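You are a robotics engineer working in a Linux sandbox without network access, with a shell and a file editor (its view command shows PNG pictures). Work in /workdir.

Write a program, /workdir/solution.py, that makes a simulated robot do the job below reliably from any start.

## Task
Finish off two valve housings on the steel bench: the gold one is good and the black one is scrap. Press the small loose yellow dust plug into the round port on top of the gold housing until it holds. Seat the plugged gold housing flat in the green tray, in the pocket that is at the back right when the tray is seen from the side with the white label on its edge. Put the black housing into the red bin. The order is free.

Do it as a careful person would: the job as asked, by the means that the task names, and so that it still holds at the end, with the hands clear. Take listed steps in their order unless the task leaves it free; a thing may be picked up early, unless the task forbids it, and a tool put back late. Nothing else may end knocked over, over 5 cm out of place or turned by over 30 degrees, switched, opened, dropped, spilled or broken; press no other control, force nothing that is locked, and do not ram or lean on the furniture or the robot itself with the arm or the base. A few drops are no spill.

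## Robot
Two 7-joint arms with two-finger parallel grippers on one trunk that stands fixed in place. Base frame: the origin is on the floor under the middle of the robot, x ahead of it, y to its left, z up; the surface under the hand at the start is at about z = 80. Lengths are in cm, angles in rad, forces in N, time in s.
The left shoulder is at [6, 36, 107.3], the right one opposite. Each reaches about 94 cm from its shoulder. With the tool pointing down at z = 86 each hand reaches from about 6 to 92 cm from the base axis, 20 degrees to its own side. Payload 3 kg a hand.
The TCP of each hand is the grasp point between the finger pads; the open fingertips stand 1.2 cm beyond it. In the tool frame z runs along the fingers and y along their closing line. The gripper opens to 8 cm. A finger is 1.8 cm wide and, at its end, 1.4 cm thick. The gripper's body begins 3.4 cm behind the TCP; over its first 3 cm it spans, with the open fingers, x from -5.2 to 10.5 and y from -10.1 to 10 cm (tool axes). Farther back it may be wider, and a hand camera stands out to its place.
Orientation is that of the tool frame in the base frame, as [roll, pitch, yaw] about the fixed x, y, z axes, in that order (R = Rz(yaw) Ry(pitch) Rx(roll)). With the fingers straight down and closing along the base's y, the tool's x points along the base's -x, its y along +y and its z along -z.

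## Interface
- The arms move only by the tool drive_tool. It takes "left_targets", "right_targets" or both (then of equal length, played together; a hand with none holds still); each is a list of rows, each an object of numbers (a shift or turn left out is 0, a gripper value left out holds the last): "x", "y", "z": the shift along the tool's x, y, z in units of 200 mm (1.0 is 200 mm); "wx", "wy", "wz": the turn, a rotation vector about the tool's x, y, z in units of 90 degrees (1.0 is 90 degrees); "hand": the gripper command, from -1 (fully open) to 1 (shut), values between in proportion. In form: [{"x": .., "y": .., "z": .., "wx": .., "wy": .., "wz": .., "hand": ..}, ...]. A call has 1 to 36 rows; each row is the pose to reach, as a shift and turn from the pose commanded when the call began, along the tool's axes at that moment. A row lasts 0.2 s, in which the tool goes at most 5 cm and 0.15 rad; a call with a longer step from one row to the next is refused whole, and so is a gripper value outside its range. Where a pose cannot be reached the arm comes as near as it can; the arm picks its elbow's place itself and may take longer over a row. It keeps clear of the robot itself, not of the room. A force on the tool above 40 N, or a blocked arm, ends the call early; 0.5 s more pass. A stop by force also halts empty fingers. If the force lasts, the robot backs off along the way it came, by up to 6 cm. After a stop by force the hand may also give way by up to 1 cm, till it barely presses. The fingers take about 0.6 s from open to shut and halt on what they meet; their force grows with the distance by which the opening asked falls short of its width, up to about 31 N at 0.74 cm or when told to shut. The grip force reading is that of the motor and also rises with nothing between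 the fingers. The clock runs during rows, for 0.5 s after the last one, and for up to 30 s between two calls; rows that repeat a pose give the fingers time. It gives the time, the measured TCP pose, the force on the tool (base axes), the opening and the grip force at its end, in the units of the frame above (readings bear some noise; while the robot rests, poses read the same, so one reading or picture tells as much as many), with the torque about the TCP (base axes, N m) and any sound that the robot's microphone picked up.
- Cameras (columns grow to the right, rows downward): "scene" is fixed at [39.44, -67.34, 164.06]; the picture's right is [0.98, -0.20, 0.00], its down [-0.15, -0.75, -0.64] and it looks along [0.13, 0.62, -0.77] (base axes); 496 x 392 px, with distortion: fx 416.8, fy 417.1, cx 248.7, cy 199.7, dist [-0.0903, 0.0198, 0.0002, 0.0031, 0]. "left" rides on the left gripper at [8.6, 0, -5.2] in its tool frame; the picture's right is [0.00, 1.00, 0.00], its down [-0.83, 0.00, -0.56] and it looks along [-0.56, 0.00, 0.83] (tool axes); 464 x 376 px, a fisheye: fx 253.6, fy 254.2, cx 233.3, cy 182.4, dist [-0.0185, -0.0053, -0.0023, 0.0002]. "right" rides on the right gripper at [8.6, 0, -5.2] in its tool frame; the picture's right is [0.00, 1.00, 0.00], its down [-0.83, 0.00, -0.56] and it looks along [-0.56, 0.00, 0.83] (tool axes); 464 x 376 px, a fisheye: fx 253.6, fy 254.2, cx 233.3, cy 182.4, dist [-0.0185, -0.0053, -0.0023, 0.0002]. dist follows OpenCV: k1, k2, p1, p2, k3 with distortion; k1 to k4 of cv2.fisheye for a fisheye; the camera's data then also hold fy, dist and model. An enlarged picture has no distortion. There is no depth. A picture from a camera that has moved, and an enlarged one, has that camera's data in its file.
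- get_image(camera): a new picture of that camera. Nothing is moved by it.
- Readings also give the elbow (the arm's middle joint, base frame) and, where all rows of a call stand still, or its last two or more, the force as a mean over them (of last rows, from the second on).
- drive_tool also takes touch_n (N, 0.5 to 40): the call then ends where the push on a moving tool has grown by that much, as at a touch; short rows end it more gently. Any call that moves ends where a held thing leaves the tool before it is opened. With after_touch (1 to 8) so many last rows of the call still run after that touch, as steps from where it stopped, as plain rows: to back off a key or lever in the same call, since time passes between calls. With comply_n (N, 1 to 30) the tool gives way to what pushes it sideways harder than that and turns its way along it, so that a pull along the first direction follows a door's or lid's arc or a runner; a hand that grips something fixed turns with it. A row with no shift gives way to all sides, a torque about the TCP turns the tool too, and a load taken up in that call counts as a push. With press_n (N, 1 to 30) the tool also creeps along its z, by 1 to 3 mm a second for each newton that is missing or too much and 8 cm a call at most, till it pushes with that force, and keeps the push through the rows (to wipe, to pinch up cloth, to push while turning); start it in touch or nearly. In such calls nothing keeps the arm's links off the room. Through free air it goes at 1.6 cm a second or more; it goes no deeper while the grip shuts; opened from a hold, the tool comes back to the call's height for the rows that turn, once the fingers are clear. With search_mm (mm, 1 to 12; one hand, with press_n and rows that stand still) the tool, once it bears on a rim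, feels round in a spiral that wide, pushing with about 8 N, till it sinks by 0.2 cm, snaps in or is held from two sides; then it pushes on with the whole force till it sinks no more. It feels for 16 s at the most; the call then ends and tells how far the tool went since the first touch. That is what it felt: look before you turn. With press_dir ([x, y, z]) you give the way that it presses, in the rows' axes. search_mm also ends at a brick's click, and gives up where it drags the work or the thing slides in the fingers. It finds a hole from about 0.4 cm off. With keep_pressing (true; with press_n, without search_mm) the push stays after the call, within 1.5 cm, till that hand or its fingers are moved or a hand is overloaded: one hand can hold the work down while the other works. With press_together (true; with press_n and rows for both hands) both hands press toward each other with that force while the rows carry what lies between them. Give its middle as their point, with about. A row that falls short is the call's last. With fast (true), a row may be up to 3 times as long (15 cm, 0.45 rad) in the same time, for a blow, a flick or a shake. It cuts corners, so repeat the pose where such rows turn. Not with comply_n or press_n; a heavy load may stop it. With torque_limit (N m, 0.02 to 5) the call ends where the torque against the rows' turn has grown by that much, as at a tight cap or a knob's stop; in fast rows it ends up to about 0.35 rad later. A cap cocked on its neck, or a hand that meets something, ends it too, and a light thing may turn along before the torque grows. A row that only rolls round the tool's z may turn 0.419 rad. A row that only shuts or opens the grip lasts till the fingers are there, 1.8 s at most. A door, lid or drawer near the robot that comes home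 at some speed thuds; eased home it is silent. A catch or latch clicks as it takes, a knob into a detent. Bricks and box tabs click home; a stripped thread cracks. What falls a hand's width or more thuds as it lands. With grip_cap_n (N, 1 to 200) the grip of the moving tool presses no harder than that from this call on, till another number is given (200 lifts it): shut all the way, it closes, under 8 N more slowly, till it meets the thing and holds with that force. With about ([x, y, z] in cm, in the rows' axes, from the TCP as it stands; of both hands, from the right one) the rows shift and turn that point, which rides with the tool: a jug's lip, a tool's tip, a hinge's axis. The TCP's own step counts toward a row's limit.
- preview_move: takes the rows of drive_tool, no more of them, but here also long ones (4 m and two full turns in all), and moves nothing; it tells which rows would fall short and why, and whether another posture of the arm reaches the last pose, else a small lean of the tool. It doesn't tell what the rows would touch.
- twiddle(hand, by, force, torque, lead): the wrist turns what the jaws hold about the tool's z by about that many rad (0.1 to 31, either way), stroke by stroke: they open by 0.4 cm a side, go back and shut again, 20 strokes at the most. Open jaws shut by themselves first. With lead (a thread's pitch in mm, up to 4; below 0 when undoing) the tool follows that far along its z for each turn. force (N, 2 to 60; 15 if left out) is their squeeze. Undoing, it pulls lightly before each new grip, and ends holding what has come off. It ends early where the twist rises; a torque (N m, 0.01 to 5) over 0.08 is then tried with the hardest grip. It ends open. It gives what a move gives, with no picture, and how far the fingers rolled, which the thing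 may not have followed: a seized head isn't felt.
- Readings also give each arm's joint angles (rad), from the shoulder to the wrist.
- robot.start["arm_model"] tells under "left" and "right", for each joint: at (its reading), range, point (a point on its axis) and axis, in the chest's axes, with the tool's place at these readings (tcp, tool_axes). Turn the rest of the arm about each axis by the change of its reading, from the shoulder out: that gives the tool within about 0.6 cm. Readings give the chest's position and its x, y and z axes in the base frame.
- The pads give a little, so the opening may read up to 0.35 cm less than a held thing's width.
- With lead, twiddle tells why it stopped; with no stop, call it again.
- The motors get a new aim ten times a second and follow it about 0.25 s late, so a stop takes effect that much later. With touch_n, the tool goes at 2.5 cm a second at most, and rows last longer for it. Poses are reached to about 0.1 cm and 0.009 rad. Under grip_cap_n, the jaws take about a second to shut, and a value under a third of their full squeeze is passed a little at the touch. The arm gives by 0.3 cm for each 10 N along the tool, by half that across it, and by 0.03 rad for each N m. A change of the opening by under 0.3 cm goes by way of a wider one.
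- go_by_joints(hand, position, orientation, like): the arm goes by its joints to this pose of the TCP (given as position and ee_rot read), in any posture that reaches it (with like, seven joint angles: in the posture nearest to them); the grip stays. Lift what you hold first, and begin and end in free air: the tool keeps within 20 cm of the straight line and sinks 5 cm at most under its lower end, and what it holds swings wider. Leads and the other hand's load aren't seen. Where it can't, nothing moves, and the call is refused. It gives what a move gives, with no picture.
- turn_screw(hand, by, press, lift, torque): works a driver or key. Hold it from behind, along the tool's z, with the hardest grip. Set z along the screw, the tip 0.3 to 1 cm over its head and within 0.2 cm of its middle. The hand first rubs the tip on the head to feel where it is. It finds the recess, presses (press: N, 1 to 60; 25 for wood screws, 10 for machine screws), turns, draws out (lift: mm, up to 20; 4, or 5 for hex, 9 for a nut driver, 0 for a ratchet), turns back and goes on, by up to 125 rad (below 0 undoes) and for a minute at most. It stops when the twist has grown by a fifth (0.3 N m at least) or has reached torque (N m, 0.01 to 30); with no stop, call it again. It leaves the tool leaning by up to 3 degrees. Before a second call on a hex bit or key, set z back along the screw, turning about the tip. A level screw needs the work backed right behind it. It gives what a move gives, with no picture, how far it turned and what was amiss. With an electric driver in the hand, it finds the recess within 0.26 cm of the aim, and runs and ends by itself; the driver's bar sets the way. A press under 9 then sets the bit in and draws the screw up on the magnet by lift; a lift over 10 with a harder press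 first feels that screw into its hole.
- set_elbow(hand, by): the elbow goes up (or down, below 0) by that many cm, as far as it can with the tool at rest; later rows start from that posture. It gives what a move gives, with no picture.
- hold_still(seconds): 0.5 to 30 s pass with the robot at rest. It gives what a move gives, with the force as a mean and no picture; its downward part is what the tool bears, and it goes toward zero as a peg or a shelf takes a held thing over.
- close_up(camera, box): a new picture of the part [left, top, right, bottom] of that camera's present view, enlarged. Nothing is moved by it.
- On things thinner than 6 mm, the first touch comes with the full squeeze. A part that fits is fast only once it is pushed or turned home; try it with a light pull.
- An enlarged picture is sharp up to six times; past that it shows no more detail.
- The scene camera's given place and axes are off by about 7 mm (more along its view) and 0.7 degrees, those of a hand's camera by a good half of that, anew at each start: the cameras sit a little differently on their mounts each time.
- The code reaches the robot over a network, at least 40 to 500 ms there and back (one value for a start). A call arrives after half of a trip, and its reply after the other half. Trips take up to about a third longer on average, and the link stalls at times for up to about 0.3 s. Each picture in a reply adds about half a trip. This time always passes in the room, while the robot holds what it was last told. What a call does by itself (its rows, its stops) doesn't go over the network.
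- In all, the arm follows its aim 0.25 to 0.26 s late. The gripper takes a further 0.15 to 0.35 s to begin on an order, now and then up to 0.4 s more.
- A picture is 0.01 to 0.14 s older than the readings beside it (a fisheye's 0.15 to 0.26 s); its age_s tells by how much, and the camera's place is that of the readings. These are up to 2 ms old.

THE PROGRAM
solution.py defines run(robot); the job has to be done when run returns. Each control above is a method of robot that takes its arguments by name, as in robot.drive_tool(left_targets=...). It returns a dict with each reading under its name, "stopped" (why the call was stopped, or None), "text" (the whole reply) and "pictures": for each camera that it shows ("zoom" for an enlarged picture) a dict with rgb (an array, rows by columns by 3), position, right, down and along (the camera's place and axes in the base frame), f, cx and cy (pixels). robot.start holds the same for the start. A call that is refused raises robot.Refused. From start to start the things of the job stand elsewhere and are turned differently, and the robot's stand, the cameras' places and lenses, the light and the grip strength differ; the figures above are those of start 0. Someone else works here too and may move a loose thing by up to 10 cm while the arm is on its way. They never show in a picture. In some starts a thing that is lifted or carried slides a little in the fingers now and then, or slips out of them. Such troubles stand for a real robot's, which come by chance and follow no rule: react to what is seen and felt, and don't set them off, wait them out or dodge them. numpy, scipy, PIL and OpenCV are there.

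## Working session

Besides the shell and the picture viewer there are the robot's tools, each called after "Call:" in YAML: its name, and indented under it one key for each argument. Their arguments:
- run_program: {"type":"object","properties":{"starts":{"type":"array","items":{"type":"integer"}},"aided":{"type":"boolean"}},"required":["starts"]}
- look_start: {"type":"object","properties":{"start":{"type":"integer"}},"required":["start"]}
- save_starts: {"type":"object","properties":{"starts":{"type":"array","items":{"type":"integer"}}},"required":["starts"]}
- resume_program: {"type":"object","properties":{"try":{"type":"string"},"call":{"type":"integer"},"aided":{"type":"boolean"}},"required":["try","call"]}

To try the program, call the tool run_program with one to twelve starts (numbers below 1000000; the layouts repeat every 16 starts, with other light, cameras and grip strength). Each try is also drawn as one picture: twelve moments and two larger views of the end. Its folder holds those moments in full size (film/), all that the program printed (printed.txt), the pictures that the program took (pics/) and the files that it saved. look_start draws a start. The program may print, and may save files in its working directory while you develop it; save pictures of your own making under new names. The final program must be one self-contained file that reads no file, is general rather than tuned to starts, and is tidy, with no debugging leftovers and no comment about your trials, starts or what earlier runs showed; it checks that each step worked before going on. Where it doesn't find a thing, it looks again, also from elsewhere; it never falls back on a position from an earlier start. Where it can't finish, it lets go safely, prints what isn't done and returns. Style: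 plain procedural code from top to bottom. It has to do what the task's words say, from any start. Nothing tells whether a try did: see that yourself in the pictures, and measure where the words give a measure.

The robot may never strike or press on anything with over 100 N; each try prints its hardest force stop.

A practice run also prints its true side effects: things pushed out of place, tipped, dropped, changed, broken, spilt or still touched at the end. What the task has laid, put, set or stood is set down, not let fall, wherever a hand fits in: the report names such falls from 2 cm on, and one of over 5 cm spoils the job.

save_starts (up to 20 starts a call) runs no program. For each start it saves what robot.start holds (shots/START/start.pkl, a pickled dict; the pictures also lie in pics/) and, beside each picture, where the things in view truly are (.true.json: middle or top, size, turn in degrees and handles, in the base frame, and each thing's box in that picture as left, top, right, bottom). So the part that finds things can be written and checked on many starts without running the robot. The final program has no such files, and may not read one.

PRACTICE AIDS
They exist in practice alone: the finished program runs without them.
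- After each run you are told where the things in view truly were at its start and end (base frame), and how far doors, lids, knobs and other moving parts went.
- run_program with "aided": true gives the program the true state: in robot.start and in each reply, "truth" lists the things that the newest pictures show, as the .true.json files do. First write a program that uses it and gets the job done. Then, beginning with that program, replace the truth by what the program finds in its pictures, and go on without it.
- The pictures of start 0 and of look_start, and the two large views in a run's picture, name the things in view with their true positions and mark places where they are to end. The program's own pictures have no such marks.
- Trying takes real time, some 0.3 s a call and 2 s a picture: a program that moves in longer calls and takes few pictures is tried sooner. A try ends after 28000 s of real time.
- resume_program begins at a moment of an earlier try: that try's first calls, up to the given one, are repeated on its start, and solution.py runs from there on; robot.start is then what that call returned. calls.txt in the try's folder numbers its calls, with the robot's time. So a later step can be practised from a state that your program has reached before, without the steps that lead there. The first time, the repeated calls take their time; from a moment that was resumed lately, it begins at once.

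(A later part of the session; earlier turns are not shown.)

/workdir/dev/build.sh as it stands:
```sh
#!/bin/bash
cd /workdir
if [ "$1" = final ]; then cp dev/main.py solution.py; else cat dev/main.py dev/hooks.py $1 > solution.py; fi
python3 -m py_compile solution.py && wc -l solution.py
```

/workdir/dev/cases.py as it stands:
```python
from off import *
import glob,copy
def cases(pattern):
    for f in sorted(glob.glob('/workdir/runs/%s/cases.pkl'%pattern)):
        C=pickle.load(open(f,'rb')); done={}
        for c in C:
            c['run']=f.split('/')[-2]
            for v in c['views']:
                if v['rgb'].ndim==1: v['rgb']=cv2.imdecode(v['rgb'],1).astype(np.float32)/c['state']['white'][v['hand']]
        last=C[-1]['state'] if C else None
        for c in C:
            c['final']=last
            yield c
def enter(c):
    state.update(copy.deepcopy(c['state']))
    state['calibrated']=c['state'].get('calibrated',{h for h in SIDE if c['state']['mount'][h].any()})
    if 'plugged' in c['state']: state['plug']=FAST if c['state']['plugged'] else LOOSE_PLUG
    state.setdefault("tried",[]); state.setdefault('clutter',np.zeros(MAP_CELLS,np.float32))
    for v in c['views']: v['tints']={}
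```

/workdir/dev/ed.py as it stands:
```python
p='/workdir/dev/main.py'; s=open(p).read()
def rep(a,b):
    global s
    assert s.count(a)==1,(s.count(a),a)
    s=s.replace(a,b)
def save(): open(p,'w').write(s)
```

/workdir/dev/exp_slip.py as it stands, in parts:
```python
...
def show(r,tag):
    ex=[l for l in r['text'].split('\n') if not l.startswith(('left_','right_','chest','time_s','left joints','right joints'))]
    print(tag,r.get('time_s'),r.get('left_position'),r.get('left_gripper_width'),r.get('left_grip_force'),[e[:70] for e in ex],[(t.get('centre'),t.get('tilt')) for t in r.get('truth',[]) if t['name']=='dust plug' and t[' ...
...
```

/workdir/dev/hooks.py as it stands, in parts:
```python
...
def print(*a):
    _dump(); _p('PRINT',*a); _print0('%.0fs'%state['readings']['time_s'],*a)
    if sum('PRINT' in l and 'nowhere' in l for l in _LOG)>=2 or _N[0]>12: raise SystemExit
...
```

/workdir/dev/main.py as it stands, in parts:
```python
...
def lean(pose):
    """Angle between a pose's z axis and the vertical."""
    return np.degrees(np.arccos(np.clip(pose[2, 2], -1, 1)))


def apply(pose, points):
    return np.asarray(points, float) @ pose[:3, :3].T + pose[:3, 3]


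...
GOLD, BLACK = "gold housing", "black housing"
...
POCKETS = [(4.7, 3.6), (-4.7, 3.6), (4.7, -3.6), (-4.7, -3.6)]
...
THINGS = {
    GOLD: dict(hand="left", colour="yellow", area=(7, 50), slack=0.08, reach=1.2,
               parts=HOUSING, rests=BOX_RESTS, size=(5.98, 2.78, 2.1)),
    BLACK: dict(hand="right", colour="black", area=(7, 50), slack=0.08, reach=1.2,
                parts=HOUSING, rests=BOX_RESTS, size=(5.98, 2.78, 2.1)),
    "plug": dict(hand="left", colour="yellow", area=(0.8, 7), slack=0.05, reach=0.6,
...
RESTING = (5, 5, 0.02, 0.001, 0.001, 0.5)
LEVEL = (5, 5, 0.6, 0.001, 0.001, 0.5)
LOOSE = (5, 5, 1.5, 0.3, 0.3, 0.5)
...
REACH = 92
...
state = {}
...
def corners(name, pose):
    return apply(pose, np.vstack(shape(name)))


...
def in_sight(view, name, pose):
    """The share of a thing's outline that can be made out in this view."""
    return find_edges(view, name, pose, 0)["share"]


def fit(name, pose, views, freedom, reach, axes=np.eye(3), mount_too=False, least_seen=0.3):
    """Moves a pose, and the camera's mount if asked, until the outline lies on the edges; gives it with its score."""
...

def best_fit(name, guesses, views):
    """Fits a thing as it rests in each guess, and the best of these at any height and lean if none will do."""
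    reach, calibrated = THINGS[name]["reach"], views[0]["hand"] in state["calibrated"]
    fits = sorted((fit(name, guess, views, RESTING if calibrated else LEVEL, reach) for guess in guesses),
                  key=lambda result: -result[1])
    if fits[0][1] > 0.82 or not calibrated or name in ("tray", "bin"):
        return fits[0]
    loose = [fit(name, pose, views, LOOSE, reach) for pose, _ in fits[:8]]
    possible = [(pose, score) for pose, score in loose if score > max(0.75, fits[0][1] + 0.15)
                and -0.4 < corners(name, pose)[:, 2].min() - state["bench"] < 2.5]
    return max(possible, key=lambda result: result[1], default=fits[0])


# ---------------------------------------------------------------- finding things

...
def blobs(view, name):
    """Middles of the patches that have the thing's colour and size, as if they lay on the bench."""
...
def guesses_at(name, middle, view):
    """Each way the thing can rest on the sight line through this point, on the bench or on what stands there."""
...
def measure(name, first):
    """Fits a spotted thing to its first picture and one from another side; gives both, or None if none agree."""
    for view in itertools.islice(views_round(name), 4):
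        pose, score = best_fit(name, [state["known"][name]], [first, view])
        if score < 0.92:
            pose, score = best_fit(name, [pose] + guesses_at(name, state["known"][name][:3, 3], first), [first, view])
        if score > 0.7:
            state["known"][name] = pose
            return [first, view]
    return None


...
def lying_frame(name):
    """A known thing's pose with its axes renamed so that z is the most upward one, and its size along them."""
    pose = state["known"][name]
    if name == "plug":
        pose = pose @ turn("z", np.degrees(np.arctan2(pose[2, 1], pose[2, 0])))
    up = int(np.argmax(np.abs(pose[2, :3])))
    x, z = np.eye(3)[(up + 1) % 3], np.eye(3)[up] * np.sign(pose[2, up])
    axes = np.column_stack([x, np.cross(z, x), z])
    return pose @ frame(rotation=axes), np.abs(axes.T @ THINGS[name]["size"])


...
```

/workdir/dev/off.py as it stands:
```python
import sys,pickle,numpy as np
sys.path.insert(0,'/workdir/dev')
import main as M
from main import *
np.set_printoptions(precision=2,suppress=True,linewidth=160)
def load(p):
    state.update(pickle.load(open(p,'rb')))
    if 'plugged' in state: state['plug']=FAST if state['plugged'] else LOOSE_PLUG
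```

```bash
cd /workdir/dev; python3 show.py 019_start3:56,57,58 018_start0:42,43; grep -v "^ *[0-9]*   [lr] " ../runs/019_start3/log.txt | cut -c1-150 | tail -26
```

```text
  192 #46 confirm gold [64.4 -6 81.12][-11 0 0] S1.00 err[-0.1 0 0] T(-11.0,0)  
  197 #47 confirm gold [64.44 -5.99 81.16][-11 0 0] S1.00 err[-0.1 0 0.1] T(-11.0,0)  
  207 #48 confirm tray [81.05 5.09 80.9][-92 0 0] S0.77 err[-0.1 0.1 0.1] T(-92.0,0)  
  207 #49 measure_load gold [84.39 0.29 83.88][88 0 -1] S1.00 err[-0.1 0.1 0.1] T(88.0,0)  inhand [0.31 0.04 1.54][90 0 -153]
  218 #50 spot gold [85.34 -0.06 81.14][88 0 0] S0.94 err[0.6 -0.3 -0.8] T(88.0,0)  
  225 #51 measure gold [85.35 -0.09 81.15][88 0 0] S0.92 err[0.7 -0.3 -0.7] T(88.0,0)  
  228 #52 spot tray [81.02 5.02 80.87][88 0 0] S0.99 err[-0.2 0 0.1] T(-92.0,0)  
  228 #53 spot gold [85.35 -0.02 81.14][88 0 0] S0.90 err[0.7 -0.2 -0.8] T(88.0,0)  
  234 #54 measure gold [85.35 -0.07 81.15][88 0 0] S0.90 err[0.6 -0.3 -0.7] T(88.0,0)  
  253 #55 spot tray [81.03 5 80.88][88 0 0] S1.00 err[-0.2 0 0.1] T(-92.0,0)  
  253 #56 spot gold [83.91 0.07 82.71][-89 1 60] S1.00 err[-0.3 0.1 0.1] T(90.0,61)  
  261 #57 measure gold [84.12 -0.01 82.59][-90 -1 64] S0.89 err[-0.1 0 0] T(90.0,61)  
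  271 #58 confirm gold [84.15 0.02 82.57][90 1 -64] S1.00 err[0 0 0] T(90.0,61)  
  276 #59 confirm gold [84.16 0.02 82.58][90 1 -63] S0.99 err[0 0 0] T(90.0,61)  
  289 PRINT Could not seat the gold housing in the tray this time: the gold housing slipped out of the fingers
  297 #60 spot tray [81.06 5 80.88][88 0 0] S1.00 err[-0.1 0 0.1] T(-92.0,0)  
  297 #61 spot gold [71.86 22.73 81.14][95 0 0] S1.00 err[-0.1 0 0] T(95.0,0)  
  304 #62 measure gold [71.89 22.75 81.12][95 0 0] S1.00 err[-0.1 0 0] T(95.0,0)  
  308 #63 confirm gold [71.84 22.81 81.14][95 0 0] S1.00 err[-0.2 0.1 0] T(95.0,0)  
  312 #64 confirm gold [71.85 22.79 81.18][95 0 0] S1.00 err[-0.1 0.1 0.1] T(95.0,0)  
  323 #65 confirm tray [81.22 4.98 80.89][-93 0 0] S0.72 err[0 0 0.1] T(-92.0,0)  
  323 #66 measure_load gold [84.62 0.19 83.94][88 0 1] S1.00 err[-0.1 0 0] T(87.0,0)  inhand [-0.37 0.02 1.77][90 0 -158]
  334 #67 spot gold [85.45 -0.15 81.14][87 0 0] S0.90 err[0.7 -0.3 -0.8] T(87.0,0)  
  340 #68 measure gold [84.66 0.1 81.96][87 0 0] S0.98 err[-0.1 0 0.1] T(87.0,0)  
  344 PRINT The job is done.
  344 REAL 257 CPU 46
```

View /workdir/view/a.jpg

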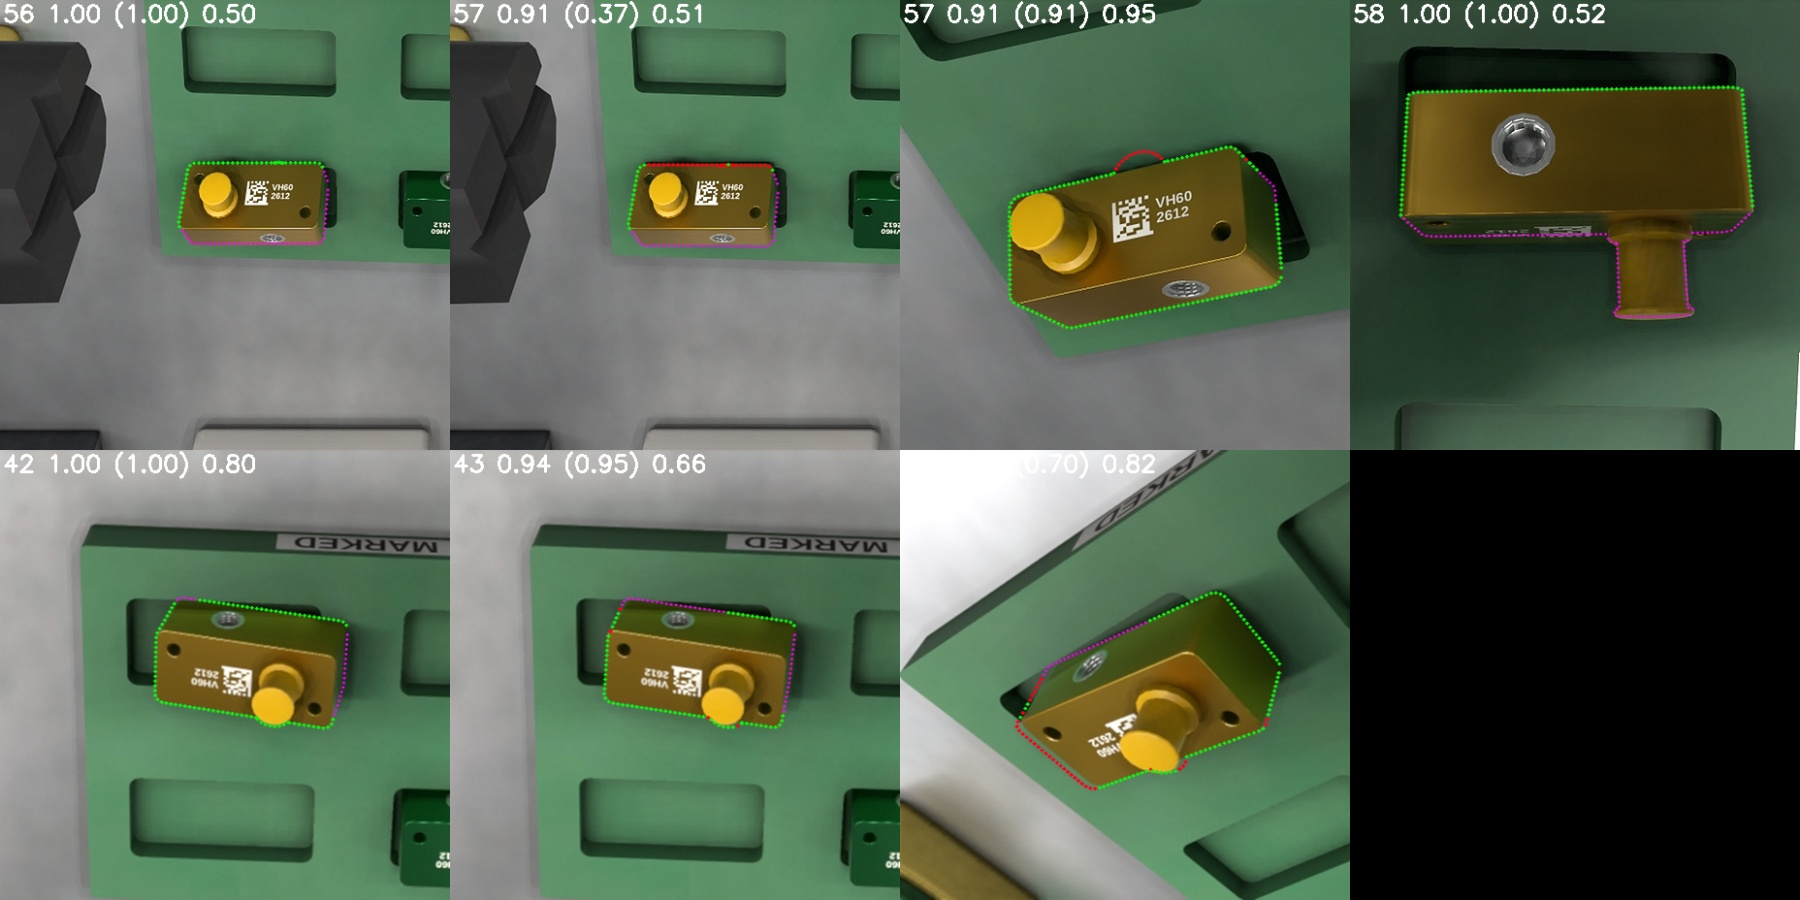

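```bash
cd /workdir/dev; python3 - <<'E'
from ed import *
a=s.index('def best_fit'); b=s.index('# ---------------------------------------------------------------- finding things')
rep(s[a:b],'''def possible(name, pose):
    """Whether a thing can lie so: not in the air, and not sunk into the bench or the solid part of the tray."""
    points = corners(name, pose)
    if "tray" in state["known"]:
        local = apply(inv(state["known"]["tray"]), points)
        sunk = (np.abs(local[:, :2]) < (9.1, 6.8)).all(axis=1) & (local[:, 2] < 0.4)
        in_pocket = (np.abs(np.abs(local[:, :2]) - POCKETS[0]) < (3.7, 2.1)).all(axis=1) & (local[:, 2] > -0.4)
        if (sunk & ~in_pocket).any():
            return False
    return -0.4 < points[:, 2].min() - state["bench"] < 2.5


def best_fit(name, guesses, views):
    """Fits a thing as it rests in each guess, and the best of these at any height and lean if none will do."""
    def winner(results):
        return max([(guesses[0], 0.0)] + [(pose, score) for pose, score in results if possible(name, pose)],
                   key=lambda result: result[1] + 0.03 * (lean(result[0]) < 5))

    reach, calibrated = THINGS[name]["reach"], views[0]["hand"] in state["calibrated"]
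    fits = sorted((fit(name, guess, views, RESTING if calibrated else LEVEL, reach) for guess in guesses),
                  key=lambda result: -result[1])
    if not calibrated or name in ("tray", "bin"):
        return fits[0]
    resting = winner(fits)
    if resting[1] > 0.82:
        return resting
    loose = winner(fit(name, pose, views, LOOSE, reach) for pose, _ in fits[:10])
    return loose if loose[1] > max(0.75, resting[1] + 0.15) else resting


''')
rep('''        pose, score = best_fit(name, [state["known"][name]], [first, view])
        if score < 0.92:
            pose, score = best_fit(name, [pose] + guesses_at(name, state["known"][name][:3, 3], first), [first, view])
''','''        pose = state["known"][name]
        pose, score = best_fit(name, [pose] + guesses_at(name, pose[:3, 3], first), [first, view])
''')
save()
E
cat > t10.py <<'E'
from cases import *
import sys,time
for c in cases(sys.argv[1]):
    if c['name']!=GOLD or c['who'] not in ('measure',) or c['true']['centre'][2]<81.5 or len(c['a0'])>1: continue
    enter(c); V=c['views']; t0=time.time()
    m=min(blobs(V[0],GOLD),key=lambda p:norm(p-c['true']['centre']))
    p1,s1=best_fit(GOLD,guesses_at(GOLD,m,V[0]),V[:1])
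    p2,s2=best_fit(GOLD,[p1]+guesses_at(GOLD,p1[:3,3],V[0]),V)
    d=lambda p,s:'%.2f l%3.0f %s'%(s,lean(p),p[:3,3]-c['true']['centre'])
    print(c['run'][4:],c['n'],c['true']['tilt'],d(p1,s1),'sh%.2f'%in_sight(V[0],GOLD,p1),'|',d(p2,s2),'%.0fs'%(time.time()-t0))
E
python3 t10.py '0[12][890]_*'
```

```text
start0 43 9 1.00 l  9 [-0.18  0.09  0.28] sh0.80 | 0.94 l  9 [-0.08  0.27  0.2 ] 12s
start0 49 0 1.00 l  0 [ 0.2   0.   -0.17] sh0.52 | 1.00 l  0 [ 0.13  0.01 -0.11] 15s
start1 87 0 1.00 l  0 [ 0.29 -0.17 -0.12] sh0.56 | 1.00 l  0 [ 0.21 -0.13 -0.14] 14s
start2 49 0 1.00 l  0 [ 0.03 -0.03 -0.03] sh0.52 | 1.00 l  0 [ 0.1  -0.1   0.02] 15s
start3 51 0 0.98 l  0 [-0.17  0.    0.06] sh0.55 | 1.00 l  0 [-0.14  0.    0.05] 17s
start3 54 0 0.98 l  0 [-0.13  0.03  0.03] sh0.55 | 0.98 l  0 [-0.1  -0.    0.02] 15s
start3 57 61 1.00 l 60 [-0.27  0.06  0.09] sh0.50 | 0.92 l 60 [-0.15  0.04  0.09] 14s
start3 68 0 0.98 l  0 [-0.15  0.01  0.05] sh0.55 | 0.98 l  0 [-0.14 -0.    0.05] 13s
start4 68 0 1.00 l  0 [ 0.11 -0.11 -0.  ] sh0.57 | 1.00 l  0 [ 0.03 -0.11  0.05] 11s
start5 49 0 0.87 l  0 [-0.08  0.17 -0.09] sh0.67 | 0.99 l  0 [-0.08  0.12 -0.05] 11s
start6 59 0 0.99 l  0 [-0.12 -0.24 -0.06] sh0.64 | 1.00 l  0 [-0.06 -0.24 -0.07] 10s
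start6 64 0 0.93 l  0 [-0.07 -0.22 -0.05] sh0.64 | 1.00 l  0 [-0.06 -0.22 -0.04] 12s
start8 73 0 1.00 l  0 [-0.03 -0.15 -0.03] sh0.51 | 1.00 l  0 [-0.06 -0.16  0.03] 14s
start10 46 0 1.00 l  0 [ 0.25  0.13 -0.03] sh0.65 | 0.99 l  0 [0.11 0.1  0.08] 12s
start11 52 0 0.99 l  0 [ 0.07  0.08 -0.04] sh0.65 | 0.99 l  0 [ 0.01  0.08 -0.01] 9s
start12 93 0 1.00 l  0 [-0.05 -0.04 -0.07] sh0.57 | 1.00 l  0 [-0.02 -0.07 -0.02] 9s
start15 99 0 1.00 l  0 [-0.06  0.03  0.02] sh0.50 | 1.00 l  0 [-0.14  0.05 -0.01] 9s
start9 45 0 1.00 l  0 [-0.05  0.05 -0.14] sh0.53 | 1.00 l  0 [-0.05  0.04 -0.11] 8s
```

```bash
cd /workdir; dev/build.sh
```

```text
1495 solution.py
```

Call:
run_program:
  starts: [12,13,14,15,19,21,23,28]
  aided: true

```text
start 12: the program ran to its end; ended at 251 s after 166 calls; force stops 0; side effects: none; picture: runs/021_start12/film.png
truly, at the start (base frame, cm): valve housing middle [51.9, 6.3, 81.1], turned 108.0 degrees; green tray fourth pocket top [79.6, 5.2, 80.8], turned -92.0 degrees; valve housing middle [58.2, 1.7, 81.1], turned -67.0 degrees; reject bin top [59.4, -45.8, 80.4], turned 9.0 degrees; valve housing middle [72.5, 27.2, 81.9], turned -89.0 degrees; valve housing middle [72.3, 36.6, 81.9], turned -89.0 degrees; cell lamp switch middle [74.5, 48.2, 86.7], turned to 90.0 degrees (shut 0.0, open 90.0); part tray middle [76.0, 32.0, 80.8], turned -89.0 degrees; dust plug middle [54.0, 18.0, 81.0], turned -90.0 degrees; valve housing middle [79.7, 27.4, 81.9], turned -89.0 degrees; dust plug middle [79.8, 15.9, 83.5], turned -92.0 degrees; start button middle [74.5, 53.2, 86.2], slid to -0.0 (shut 0.0, open 0.4); code reader middle [77.4, -19.9, 88.3], turned -160.0 degrees; valve housing middle [80.0, 14.6, 81.9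], turned -92.0 degrees; reject bin middle [59.4, -45.8, 86.2], turned 9.0 degrees; part tray middle [76.2, 10.0, 80.8], turned -92.0 degrees
truly, at the end (base frame, cm): valve housing middle [79.5, 5.3, 81.9], turned 88.0 degrees; green tray fourth pocket top [79.6, 5.2, 80.8], turned -92.0 degrees; valve housing middle [56.9, -49.2, 81.5], turned 43.0 degrees; reject bin top [59.4, -45.8, 80.4], turned 9.0 degrees; reject bin middle [59.4, -45.8, 86.2], turned 9.0 degrees; cell lamp switch middle [74.5, 48.2, 86.7], turned to 90.0 degrees (shut 0.0, open 90.0); valve housing middle [72.3, 36.6, 81.9], turned -89.0 degrees; start button middle [74.5, 53.2, 86.2], slid to -0.0 (shut 0.0, open 0.4)
truly, parts that move: cell lamp switch turns from 0 (shut) to 90 (open) degrees: 90 at the start, 90 to 90 on the way, 90 at the end; start button slides from 0 (shut) to 4 (open) mm: -0 at the start, -0 to -0 on the way, -0 at the end; test button slides from 0 (shut) to 4 (open) mm: -0 at the start, -0 to -0 on the way, -0 at the end; gauge plunger slides from 0 (shut) to 29 (open) mm: -0 at the start, -0 to -0 on the way, -0 at the end; tools drawer slides from 0 (shut) to 400 (open) mm: 0 at the start, 0 to 0 on the way, 0 at the end; ultrasonic bath timer knob turns from 0 (shut) to 270 (open) degrees: 0 at the start, 0 to 0 on the way, 0 at the end; ultrasonic bath power button slides from 0 (shut) to 2 (open) mm: -0 at the start, -0 to -0 on the way, -0 at the end; spray bottle trigger turns from 0 (shut) to 20 (open) degrees: -0 at the start, -0 to -0 on the way, -0 at the end
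41s Could not put the black housing into the bin this time: the black housing is no longer where it was seen
82s Could not put the black housing into the bin this time: the black housing slipped out of the fingers
184s Could not seat the gold housing in the tray this time: the gold housing slipped out of the fingers
251s The job is done.

start 13: the program ran to its end; ended at 265 s after 180 calls; force stops 0; side effects: none; picture: runs/021_start13/film.png
truly, at the start (base frame, cm): valve housing middle [69.9, 1.4, 81.1], turned 72.0 degrees; green tray fourth pocket top [84.6, 5.2, 80.8], turned -92.0 degrees; valve housing middle [63.4, -6.8, 81.1], turned 71.0 degrees; reject bin top [54.6, -25.7, 80.4], turned -174.0 degrees; reject bin middle [54.6, -25.7, 86.2], turned -174.0 degrees; dust plug middle [59.0, 18.0, 81.0], turned -90.0 degrees; code reader middle [82.4, -19.9, 88.3], turned -160.0 degrees; route card middle [79.0, -37.0, 80.1], turned -87.0 degrees; sponge middle [81.0, -9.0, 81.6]; valve housing middle [77.5, 27.2, 81.9], turned -89.0 degrees
truly, at the end (base frame, cm): valve housing middle [84.6, 5.1, 81.9], turned 88.0 degrees; green tray fourth pocket top [84.6, 5.2, 80.8], turned -92.0 degrees; valve housing middle [54.1, -23.7, 81.5], turned 16.0 degrees; reject bin top [54.6, -25.7, 80.4], turned -174.0 degrees; reject bin middle [54.6, -25.7, 86.2], turned -174.0 degrees
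truly, parts that move: gauge plunger slides from 0 (shut) to 29 (open) mm: -0 at the start, -0 to -0 on the way, -0 at the end; test button slides from 0 (shut) to 4 (open) mm: -0 at the start, -0 to -0 on the way, -0 at the end; tools drawer slides from 0 (shut) to 400 (open) mm: 0 at the start, 0 to 0 on the way, 0 at the end; spares drawer slides from 0 (shut) to 400 (open) mm: 0 at the start, 0 to 0 on the way, 0 at the end; cell lamp switch turns from 0 (shut) to 90 (open) degrees: 90 at the start, 90 to 90 on the way, 90 at the end; start button slides from 0 (shut) to 4 (open) mm: -0 at the start, -0 to -0 on the way, -0 at the end; reset button slides from 0 (shut) to 4 (open) mm: -0 at the start, -0 to -0 on the way, -0 at the end
186s Could not seat the gold housing in the tray this time: the gold housing does not go into its pocket
265s The job is done.

start 14: the program ran to its end; ended at 217 s after 130 calls; force stops 0; side effects: none; picture: runs/021_start14/film.png
truly, at the start (base frame, cm): valve housing middle [50.8, 4.3, 81.1], turned 19.0 degrees; green tray fourth pocket top [79.6, 10.2, 80.8], turned -92.0 degrees; valve housing middle [60.0, -2.7, 81.1], turned -159.0 degrees; reject bin top [52.4, -26.2, 80.4], turned -119.0 degrees; reject bin middle [52.4, -26.2, 86.2], turned -119.0 degrees; code reader middle [77.4, -14.9, 88.3], turned -160.0 degrees; route card middle [74.0, -32.0, 80.1], turned -87.0 degrees; dust plug middle [54.0, 23.0, 81.0], turned -90.0 degrees
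truly, at the end (base frame, cm): valve housing middle [79.6, 10.1, 81.9], turned 88.0 degrees; green tray fourth pocket top [79.6, 10.2, 80.8], turned -92.0 degrees; valve housing middle [49.8, -26.0, 81.5], turned -119.0 degrees; reject bin top [52.4, -26.2, 80.4], turned -119.0 degrees; reject bin middle [52.4, -26.2, 86.2], turned -119.0 degrees; cell lamp switch middle [74.5, 53.2, 86.7], turned to 90.0 degrees (shut 0.0, open 90.0); valve housing middle [72.3, 41.6, 81.9], turned -88.0 degrees; valve housing middle [72.5, 32.2, 81.9], turned -88.0 degrees
truly, parts that move: cell lamp switch turns from 0 (shut) to 90 (open) degrees: 90 at the start, 90 to 90 on the way, 90 at the end; start button slides from 0 (shut) to 4 (open) mm: -0 at the start, -0 to -0 on the way, -0 at the end; gauge plunger slides from 0 (shut) to 29 (open) mm: -0 at the start, -0 to -0 on the way, -0 at the end; test button slides from 0 (shut) to 4 (open) mm: -0 at the start, -0 to -0 on the way, -0 at the end; tools drawer slides from 0 (shut) to 400 (open) mm: 0 at the start, 0 to 0 on the way, 0 at the end; reset button slides from 0 (shut) to 4 (open) mm: -0 at the start, -0 to -0 on the way, -0 at the end; tester clamp turns from 0 (shut) to 100 (open) degrees: 100 at the start, 100 to 100 on the way, 100 at the end
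217s The job is done.

start 15: the program ran to its end; ended at 251 s after 164 calls; force stops 0; side effects: none; picture: runs/021_start15/film.png
truly, at the start (base frame, cm): valve housing middle [47.0, 1.1, 81.1], turned 14.0 degrees; green tray fourth pocket top [74.6, 5.2, 80.8], turned -92.0 degrees; valve housing middle [39.8, -9.2, 81.1], turned 109.0 degrees; reject bin top [48.3, -22.0, 80.4], turned 90.0 degrees; code reader middle [72.4, -19.9, 88.3], turned -160.0 degrees; reject bin middle [48.3, -22.0, 86.2], turned 90.0 degrees; route card middle [69.0, -37.0, 80.1], turned -87.0 degrees; rubber stamp middle [80.0, -34.0, 83.9], turned -86.0 degrees; valve housing middle [67.5, 27.2, 81.9], turned -88.0 degrees; dust plug middle [74.8, 15.9, 83.5], turned -92.0 degrees; dust plug middle [49.0, 18.0, 81.0], turned -90.0 degrees; valve housing middle [67.3, 36.6, 81.9], turned -88.0 degrees; valve housing middle [74.7, 27.4, 81.9], turned -88.0 degrees; part tray middle [71.0, 32.0, 80.8], turned -88.0 degrees; valve housing middle [75.0, 14.6, 81.9], turned -92.0 degrees; sponge middle [71.0, -9.0, 81.6]
truly, at the end (base frame, cm): valve housing middle [74.6, 5.3, 81.9], turned -91.0 degrees; green tray fourth pocket top [74.6, 5.2, 80.8], turned -92.0 degrees; valve housing middle [50.4, -25.4, 81.5], turned 90.0 degrees; reject bin top [48.3, -22.0, 80.4], turned 91.0 degrees; cell lamp switch middle [69.5, 48.2, 86.7], turned to 90.0 degrees (shut 0.0, open 90.0); reject bin middle [48.3, -22.0, 86.2], turned 91.0 degrees; start button middle [69.5, 53.2, 86.2], slid to -0.0 (shut 0.0, open 0.4); valve housing middle [67.3, 36.6, 81.9], turned -88.0 degrees; reset button middle [69.5, 57.8, 86.2], slid to -0.0 (shut 0.0,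 open 0.4); valve housing middle [67.5, 27.2, 81.9], turned -88.0 degrees; route card middle [69.0, -37.0, 80.1], turned -87.0 degrees; part tray middle [71.0, 32.0, 80.8], turned -88.0 degrees; shuttle switch middle [69.5, 63.2, 86.7], turned to 0.0 degrees (shut 0.0, open 90.0); ink pad middle [73.0, -52.0, 80.8], turned -93.0 degrees; code reader middle [72.4, -19.9, 88.3], turned -160.0 degrees
truly, parts that move: cell lamp switch turns from 0 (shut) to 90 (open) degrees: 90 at the start, 90 to 90 on the way, 90 at the end; start button slides from 0 (shut) to 4 (open) mm: -0 at the start, -0 to -0 on the way, -0 at the end; reset button slides from 0 (shut) to 4 (open) mm: -0 at the start, -0 to -0 on the way, -0 at the end; shuttle switch turns from 0 (shut) to 90 (open) degrees: 0 at the start, 0 to 0 on the way, 0 at the end; test button slides from 0 (shut) to 4 (open) mm: -0 at the start, -0 to -0 on the way, -0 at the end; gauge plunger slides from 0 (shut) to 29 (open) mm: -0 at the start, -0 to -0 on the way, -0 at the end; tester clamp turns from 0 (shut) to 100 (open) degrees: 100 at the start, 100 to 100 on the way, 100 at the end; parts scale tare button slides from 0 (shut) to 2 (open) mm: -0 at the start, -0 to -0 on the way, -0 at the end
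251s The job is done.

start 19: the program ran to its end; ended at 322 s after 216 calls; force stops 0; side effects: none; picture: runs/021_start19/film.png
truly, at the start (base frame, cm): valve housing middle [62.7, -7.0, 81.1], turned -19.0 degrees; green tray fourth pocket top [84.6, 0.2, 80.8], turned -92.0 degrees; valve housing middle [54.1, -11.5, 81.1], turned 70.0 degrees; reject bin top [58.8, -40.9, 80.4], turned -8.0 degrees; reject bin middle [58.8, -40.9, 86.2], turned -8.0 degrees; dust plug middle [59.0, 13.0, 81.0], turned -90.0 degrees; valve housing middle [77.5, 22.2, 81.9], turned -89.0 degrees; dust plug middle [84.8, 10.9, 83.5], turned -92.0 degrees
truly, at the end (base frame, cm): valve housing middle [84.7, 0.2, 81.9], turned -92.0 degrees; green tray fourth pocket top [84.6, 0.2, 80.8], turned -92.0 degrees; reject bin top [58.8, -40.9, 80.4], turned -8.0 degrees; reject bin middle [58.8, -40.9, 86.2], turned -8.0 degrees; cell lamp switch middle [79.5, 43.2, 86.7], turned to 90.0 degrees (shut 0.0, open 90.0)
truly, parts that move: cell lamp switch turns from 0 (shut) to 90 (open) degrees: 90 at the start, 90 to 90 on the way, 90 at the end; tools drawer slides from 0 (shut) to 400 (open) mm: 0 at the start, 0 to 0 on the way, 0 at the end; spares drawer slides from 0 (shut) to 400 (open) mm: 0 at the start, 0 to 0 on the way, 0 at the end; ultrasonic bath timer knob turns from 0 (shut) to 270 (open) degrees: 0 at the start, 0 to 0 on the way, 0 at the end; spray bottle trigger turns from 0 (shut) to 20 (open) degrees: -0 at the start, -0 to -0 on the way, -0 at the end; gauge plunger slides from 0 (shut) to 29 (open) mm: -0 at the start, -0 to -0 on the way, -0 at the end; test button slides from 0 (shut) to 4 (open) mm: -0 at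 the start, -0 to -0 on the way, -0 at the end; start button slides from 0 (shut) to 4 (open) mm: -0 at the start, -0 to -0 on the way, -0 at the end
39s Could not put the black housing into the bin this time: the black housing is no longer where it was seen
68s Could not put the black housing into the bin this time: the black housing slipped out of the fingers
113s Could not put the black housing into the bin this time: the black housing slipped out of the fingers
158s Could not put the black housing into the bin this time: the right hand did not get to its goal (it is not where it was sent)
322s The job is done.

start 21: the program ran to its end; ended at 198 s after 122 calls; force stops 0; side effects: none; picture: runs/021_start21/film.png
truly, at the start (base frame, cm): valve housing middle [61.6, 7.9, 81.1], turned 170.0 degrees; green tray fourth pocket top [84.6, 5.2, 80.8], turned -92.0 degrees; valve housing middle [49.6, 0.8, 81.1], turned 129.0 degrees; reject bin top [56.9, -28.3, 80.4], turned -164.0 degrees; reject bin middle [56.9, -28.3, 86.2], turned -164.0 degrees; code reader middle [82.4, -19.9, 88.3], turned -160.0 degrees; dust plug middle [59.0, 18.0, 81.0], turned -90.0 degrees; valve housing middle [77.5, 27.2, 81.9], turned -89.0 degrees; dust plug middle [84.8, 15.9, 83.5], turned -92.0 degrees; sponge middle [81.0, -9.0, 81.6]; valve housing middle [77.3, 36.6, 81.9], turned -89.0 degrees; part tray middle [81.2, 10.0, 80.8], turned -92.0 degrees; valve housing middle [85.0, 14.6, 81.9], turned -92.0 degrees; valve housing middle [84.7, 27.4, 81.9], turned -89.0 degrees; route card middle [79.0, -37.0, 80.1], turned -87.0 degrees; part tray middle [81.0, 32.0, 80.8], turned -89.0 degrees
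truly, at the end (base frame, cm): valve housing middle [84.7, 5.2, 81.9], turned 88.0 degrees; green tray fourth pocket top [84.6, 5.2, 80.8], turned -92.0 degrees; valve housing middle [52.7, -21.7, 83.4], turned -67.0 degrees; reject bin top [56.9, -28.3, 80.4], turned -164.0 degrees; reject bin middle [56.9, -28.3, 86.2], turned -164.0 degrees
truly, parts that move: cell lamp switch turns from 0 (shut) to 90 (open) degrees: 90 at the start, 90 to 90 on the way, 90 at the end; tools drawer slides from 0 (shut) to 400 (open) mm: 0 at the start, 0 to 0 on the way, 0 at the end; test button slides from 0 (shut) to 4 (open) mm: -0 at the start, -0 to -0 on the way, -0 at the end; start button slides from 0 (shut) to 4 (open) mm: -0 at the start, -0 to -0 on the way, -0 at the end; reset button slides from 0 (shut) to 4 (open) mm: -0 at the start, -0 to -0 on the way, -0 at the end; gauge plunger slides from 0 (shut) to 29 (open) mm: -0 at the start, -0 to -0 on the way, -0 at the end
59s Could not put the black housing into the bin this time: the black housing slipped out of the fingers
198s The job is done.

start 23: the program ran to its end; ended at 480 s after 257 calls; force stops 0; side effects: none; picture: runs/021_start23/film.png
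truly, at the start (base frame, cm): valve housing middle [46.6, 4.4, 81.1], turned -28.0 degrees; green tray fourth pocket top [79.6, 10.2, 80.8], turned -92.0 degrees; valve housing middle [58.4, -1.5, 81.1], turned 53.0 degrees; reject bin top [51.4, -35.9, 80.4], turned 113.0 degrees; dust plug middle [54.0, 23.0, 81.0], turned -90.0 degrees; reject bin middle [51.4, -35.9, 86.2], turned 113.0 degrees; code reader middle [77.4, -14.9, 88.3], turned -160.0 degrees; valve housing middle [72.5, 32.2, 81.9], turned -89.0 degrees; part tray middle [76.2, 15.0, 80.8], turned -92.0 degrees; dust plug middle [79.8, 20.9, 83.5], turned -92.0 degrees
truly, at the end (base frame, cm): valve housing middle [79.6, 10.2, 81.9], turned -92.0 degrees; green tray fourth pocket top [79.6, 10.2, 80.8], turned -92.0 degrees; valve housing middle [53.2, -33.9, 81.5], turned -68.0 degrees; reject bin top [51.4, -35.9, 80.4], turned 113.0 degrees; reject bin middle [51.4, -35.9, 86.2], turned 113.0 degrees; cell lamp switch middle [74.5, 53.2, 86.7], turned to 90.0 degrees (shut 0.0, open 90.0); valve housing middle [72.3, 41.6, 81.9], turned -89.0 degrees; valve housing middle [72.5, 32.2, 81.9], turned -89.0 degrees
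truly, parts that move: cell lamp switch turns from 0 (shut) to 90 (open) degrees: 90 at the start, 90 to 90 on the way, 90 at the end; start button slides from 0 (shut) to 4 (open) mm: -0 at the start, -0 to -0 on the way, -0 at the end; gauge plunger slides from 0 (shut) to 29 (open) mm: -0 at the start, -0 to -0 on the way, -0 at the end; test button slides from 0 (shut) to 4 (open) mm: -0 at the start, -0 to -0 on the way, -0 at the end; tools drawer slides from 0 (shut) to 400 (open) mm: 0 at the start, 0 to 0 on the way, 0 at the end; spares drawer slides from 0 (shut) to 400 (open) mm: 0 at the start, 0 to 0 on the way, 0 at the end; spray bottle trigger turns from 0 (shut) to 20 (open) degrees: -0 at the start, -0 to -0 on the way, -0 at the end; reset button slides from 0 (shut) to 4 (open) mm: -0 at the start, -0 to -0 on the way, -0 at the end
59s Could not put the black housing into the bin this time: the black housing slipped out of the fingers
186s Could not press the plug into the gold housing this time: the plug slipped out of the fingers
237s Could not press the plug into the gold housing this time: the gold housing slipped out of the fingers
400s Could not seat the gold housing in the tray this time: the gold housing slipped out of the fingers
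480s The job is done.

start 28: the program ran to its end; ended at 204 s after 132 calls; force stops 0; side effects: none; picture: runs/021_start28/film.png
truly, at the start (base frame, cm): valve housing middle [51.9, 6.3, 81.1], turned 108.0 degrees; green tray fourth pocket top [79.6, 5.2, 80.8], turned -92.0 degrees; valve housing middle [58.2, 1.7, 81.1], turned -67.0 degrees; reject bin top [59.4, -45.8, 80.4], turned 9.0 degrees; dust plug middle [54.0, 18.0, 81.0], turned -90.0 degrees; code reader middle [77.4, -19.9, 88.3], turned -160.0 degrees; reject bin middle [59.4, -45.8, 86.2], turned 9.0 degrees; valve housing middle [72.5, 27.2, 81.9], turned -88.0 degrees; valve housing middle [72.3, 36.6, 81.9], turned -88.0 degrees; route card middle [74.0, -37.0, 80.1], turned -87.0 degrees; dust plug middle [79.8, 15.9, 83.5], turned -92.0 degrees; part tray middle [76.0, 32.0, 80.8], turned -88.0 degrees
truly, at the end (base frame, cm): valve housing middle [79.6, 5.3, 81.9], turned 88.0 degrees; green tray fourth pocket top [79.6, 5.2, 80.8], turned -92.0 degrees; valve housing middle [58.7, -48.4, 81.5], turned -171.0 degrees; reject bin top [59.4, -45.8, 80.4], turned 9.0 degrees; reject bin middle [59.4, -45.8, 86.2], turned 9.0 degrees; cell lamp switch middle [74.5, 48.2, 86.7], turned to 90.0 degrees (shut 0.0, open 90.0); valve housing middle [72.3, 36.6, 81.9], turned -88.0 degrees; start button middle [74.5, 53.2, 86.2], slid to -0.0 (shut 0.0, open 0.4)
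truly, parts that move: cell lamp switch turns from 0 (shut) to 90 (open) degrees: 90 at the start, 90 to 90 on the way, 90 at the end; start button slides from 0 (shut) to 4 (open) mm: -0 at the start, -0 to -0 on the way, -0 at the end; reset button slides from 0 (shut) to 4 (open) mm: -0 at the start, -0 to -0 on the way, -0 at the end; test button slides from 0 (shut) to 4 (open) mm: -0 at the start, -0 to -0 on the way, -0 at the end; gauge plunger slides from 0 (shut) to 29 (open) mm: -0 at the start, -0 to -0 on the way, -0 at the end; tools drawer slides from 0 (shut) to 400 (open) mm: 0 at the start, 0 to 0 on the way, 0 at the end; ultrasonic bath timer knob turns from 0 (shut) to 270 (open) degrees: 0 at the start, 0 to 0 on the way, 0 at the end; ultrasonic bath power button slides from 0 (shut) to 2 (open) mm: -0 at the start, -0 to -0 on the way, -0 at the end
204s The job is done.
```

```bash
cd /workdir; awk '$1>=125 && $1<=250' runs/021_start13/log.txt | cut -c1-215 | grep -v "settle\|set_opening" | head -70
```

```text
  129   l press_plug 5 [69.8 0.1 83.8 -21.6 -1.2 0.8] w 1.22 F [1 0 1] j [0.1 0.9 0.1] !! the left tool went since the first touch: [0.06, -0.03, -0.07] !! heard: snap !! stopped in row 5 (left hand): it sank and be
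  129 #27 confirm gold [69.8 1.34 81.06][71 0 0] S1.00 err[-0.1 -0.1 0] T(72.0,0)  
  130   l plug_holds 3 [69.8 0.1 84.4 -21.6 -1.2 0.8] w 1.22 F [0 0 -1] j [0.1 0.9 0.1]
  130 #28 plug_holds gold [69.78 1.37 81.66][71 0 -2] S0.99 err[-0.1 0 0] T(72.0,1)  
  132   l feel 9 [69.8 0.1 83.8 -21.6 -1.2 0.8] w 1.22 F [0 -1 3] j [0.1 0.9 0.1]
  135   l rise 4 [69.9 0 88.6 -21.6 -1.2 0.8] w 2.81 F [0 1 0] j [0.1 0.9 0.1]
  139   l travel 10 [55.2 9.9 114 -0.1 14.9 0] w 8.0 F [0 -1 1] j [0.1 1.6 0.4]
  139 #29 spot tray [81.06 10.03 80.74][88 0 0] S0.89 err[-0.1 0 -0.1] T(-92.0,0)  
  139 #30 spot gold [69.8 1.4 80.99][71 0 0] S1.00 err[-0.1 0 -0.1] T(72.0,0)  
  144   l travel 11 [70.9 8.6 94.1 -38.3 -10.1 0] w 8.0 F [0 1 0] j [0.1 0.7 -0.3]
  144 #31 measure gold [69.8 1.39 81][72 0 0] S1.00 err[-0.1 0 -0.1] T(72.0,0)  
  151   l travel 7 [69.4 1.4 86.9 -18.6 -20.9 -0.1] w 8.0 F [0 0 0] j [0.1 0.3 0.2]
  151 #32 confirm gold [69.82 1.34 81.03][71 0 0] S1.00 err[-0.1 -0.1 -0.1] T(72.0,0)  
  152   l grasp 3 [69.4 1.5 85.9 -18.6 -20.9 -0.1] w 8.0 F [-1 0 -1] j [0.1 0.3 0.2]
  155   l feel 10 [69.4 1.5 82.7 -18.6 -20.9 -0.1] w 8.0 F [0 0 0] j [0.1 0.3 0.2]
  155 #33 confirm gold [69.81 1.33 81.02][71 0 0] S0.98 err[-0.1 -0.1 -0.1] T(72.0,0)  
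  159   l squeeze 4 [69.4 1.5 82.4 -18.6 -21 -0.1] w 5.95 F [0 1 -1] j [0.1 0.3 0.2]
  160   l rise 4 [69.5 1.5 85 -18.6 -20.9 -0.1] w 5.95 F [1 1 -2] j [0.1 0.3 0.2]
  163   l travel 10 [84.1 5.1 85 -2.1 -20.7 0.1] w 5.95 F [0 0 -1] j [0.1 0.7 0.3]
  163 #34 confirm tray [80.68 10.08 80.84][-92 0 0] S0.98 err[-0.5 0.1 0] T(-92.0,0)  
  163 #35 measure_load gold [84.44 5.03 83.63][88 0 2] S0.99 err[-0.1 -0.1 -0.1] T(88.0,1)  inhand [0.13 -0.08 1.41][90 0 -157]
  166   l feel 14 [83.7 5.3 84 -1.5 -22.4 0.1] w 5.95 F [1 0 1] j [0.1 0.6 0.4] !! stopped in row 5 (left hand): the force on the tool changed by as much as was asked; the commanded pose now lies on the row's line, 
  167   l seat_housing 3 [83.6 5.4 85.1 -1.5 -22.4 0.1] w 5.95 F [0 0 -1] j [0.1 0.6 0.4]
  169   l travel 4 [83.6 5.3 85.2 -1.5 -22.4 0.1] w 5.95 F [0 1 -1] j [0.1 0.6 0.4]
  169 #36 confirm tray [80.4 10.11 80.87][-92 0 0] S1.00 err[-0.8 0.1 0.1] T(-92.0,0)  
  169 #37 measure_load gold [84.02 5.22 83.86][88 0 0] S0.98 err[-0.1 -0.1 -0.1] T(88.0,1)  inhand [0.16 -0.1 1.42][90 0 -158]
  172   l feel 15 [83.5 5.4 84 -1.6 -22.3 0.1] w 5.95 F [0 0 1] j [0.1 0.6 0.4] !! stopped in row 8 (left hand): the force on the tool changed by as much as was asked; the commanded pose now lies on the row's line, 
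  174   l seat_housing 3 [83.4 5.4 85.3 -1.7 -22.7 -0.3] w 5.95 F [0 0 -1] j [0.1 0.6 0.4]
  175   l travel 4 [83.4 5.5 85.3 -1.7 -22.7 -0.3] w 5.95 F [0 0 -1] j [0.1 0.6 0.4]
  175 #38 confirm tray [80.39 10.11 80.89][-92 0 0] S1.00 err[-0.8 0.1 0.1] T(-92.0,0)  
  175 #39 measure_load gold [83.85 5.38 83.89][88 0 0] S0.99 err[0 -0.1 -0.1] T(88.0,1)  inhand [0.11 -0.1 1.44][90 0 -158]
  178   l feel 15 [83.3 5.4 84 -1.7 -22.7 -0.2] w 5.95 F [1 1 1] j [0.1 0.6 0.4] !! stopped in row 7 (left hand): the force on the tool changed by as much as was asked; the commanded pose now lies on the row's line,
  180   l seat_housing 3 [83.4 5.4 85.4 -1.7 -22 -0.3] w 5.95 F [0 1 -1] j [0.1 0.6 0.4]
  181   l travel 4 [83.3 5.4 85.3 -1.7 -22 -0.3] w 5.95 F [0 0 -1] j [0.1 0.6 0.4]
  181 #40 confirm tray [80.41 10.1 80.91][-92 0 0] S0.99 err[-0.8 0.1 0.1] T(-92.0,0)  
  181 #41 measure_load gold [83.74 5.29 83.96][88 0 0] S0.99 err[-0.1 -0.1 0] T(88.0,1)  inhand [0.13 -0.12 1.41][90 0 -158]
  185   l feel 15 [83.5 5.3 84 -1.6 -22 -0.1] w 5.95 F [0 1 1] j [0.1 0.6 0.4] !! stopped in row 8 (left hand): the force on the tool changed by as much as was asked; the commanded pose now lies on the row's line, a
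  186   l seat_housing 3 [83.3 5.6 85.3 -1.7 -22.4 -0.4] w 5.95 F [0 0 -1] j [0.1 0.6 0.4]
  186 PRINT Could not seat the gold housing in the tray this time: the gold housing does not go into its pocket
  189   l travel 11 [69.5 1.6 84.7 -18.1 -22.6 -0.4] w 5.95 F [1 0 -1] j [0 0.3 0.2]
  192   l feel 20 [69.4 1.6 82.4 -18.1 -22.6 -0.4] w 5.95 F [0 1 0] j [0 0.2 0.2] !! stopped in row 14 (left hand): the force on the tool changed by as much as was asked; the commanded pose now lies on the row's lin
  195   l rise 4 [69.3 1.6 87.4 -18.1 -22.6 -0.4] w 7.54 F [0 -1 -1] j [0 0.3 0.2]
  198   l travel 10 [55.3 9.8 114 -0.1 15.1 0.2] w 7.54 F [0 0 0] j [0.1 1.6 0.4]
  198 #42 spot tray [81.12 9.95 80.75][88 0 0] S0.90 err[-0.1 0 -0.1] T(-92.0,0)  
  198 #43 spot gold [69.76 1.4 80.99][72 0 0] S1.00 err[-0.1 0 -0.1] T(72.0,0)  
  203   l travel 11 [70.8 8.6 93.9 -38.5 -9.8 0.1] w 7.54 F [0 -1 0] j [0.2 0.7 -0.4]
  203 #44 measure gold [69.77 1.4 80.97][72 0 0] S1.00 err[-0.1 0 -0.1] T(72.0,0)  
  212   l travel 20 [69.6 3.2 88.6 -161.4 13.8 0.3] w 7.96 F [0 0 0] j [-0.4 0.7 -2]
  214   l travel 8 [69.3 1.6 87 -198.1 21.1 0] w 7.96 F [0 0 0] j [-0.5 0.4 -2.6]
  214 #45 confirm gold [69.8 1.39 81][72 0 0] S1.00 err[-0.1 0 -0.1] T(72.0,0)  
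  215   l grasp 3 [69.4 1.5 85.8 -198.1 21 0] w 7.96 F [0 0 0] j [-0.6 0.4 -2.6]
  218   l feel 10 [69.5 1.6 82.8 -198.1 21 0] w 7.96 F [0 0 0] j [-0.6 0.3 -2.5]
  218 #46 confirm gold [69.8 1.41 81.01][72 0 0] S1.00 err[-0.1 0 -0.1] T(72.0,0)  
  224   l squeeze 4 [69.4 1.5 82.4 -198.1 21 0] w 5.95 F [0 -1 0] j [-0.6 0.3 -2.5]
  225   l rise 4 [69.3 1.5 85 -198.1 20.9 0] w 5.95 F [0 -1 -1] j [-0.6 0.4 -2.5]
  228   l travel 10 [84 5.2 85.2 -182.4 20.6 0.2] w 5.95 F [0 0 -1] j [-0.4 0.7 -2.6]
  228 #47 confirm tray [81.15 10.08 80.72][-92 0 0] S0.99 err[0 0.1 -0.1] T(-92.0,0)  
  228 #48 measure_load gold [84.46 5.21 83.81][88 0 1] S1.00 err[0 0 0] T(88.0,0)  inhand [-0.07 -0.02 1.44][-90 0 -158]
  233   l feel 14 [84.2 5.1 83.3 -182.3 21.3 0] w 5.95 F [0 0 0] j [-0.4 0.7 -2.6] !! stopped in row 11 (left hand): the force on the tool changed by as much as was asked; the commanded pose now lies on the row's li
  236   l rise 4 [84.1 5.1 88.3 -182.9 21.9 0.3] w 7.53 F [1 0 -1] j [-0.4 0.7 -2.6]
  240   l travel 20 [61.6 8.9 108 -42.2 16.7 -0.2] w 7.53 F [0 1 -1] j [0 1.6 -0.3]
  242   l travel 8 [54.9 9.9 113.9 -0.1 14.9 -0.1] w 7.53 F [0 1 0] j [0.1 1.6 0.4]
  242 #49 spot tray [81.17 9.97 80.75][88 0 0] S0.88 err[0 0 0] T(-92.0,0)  
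  242 #50 spot gold [84.61 5.03 81.81][87 0 0] S0.92 err[0 -0.1 -0.1] T(88.0,0)  
  249   l travel 10 [79.6 10.4 94.7 13.4 -10.2 0.1] w 7.53 F [-1 0 0] j [0.1 1 0.5]
  249 #51 measure gold [84.6 5.04 81.81][87 0 0] S0.98 err[0 -0.1 -0.1] T(88.0,0)  
```

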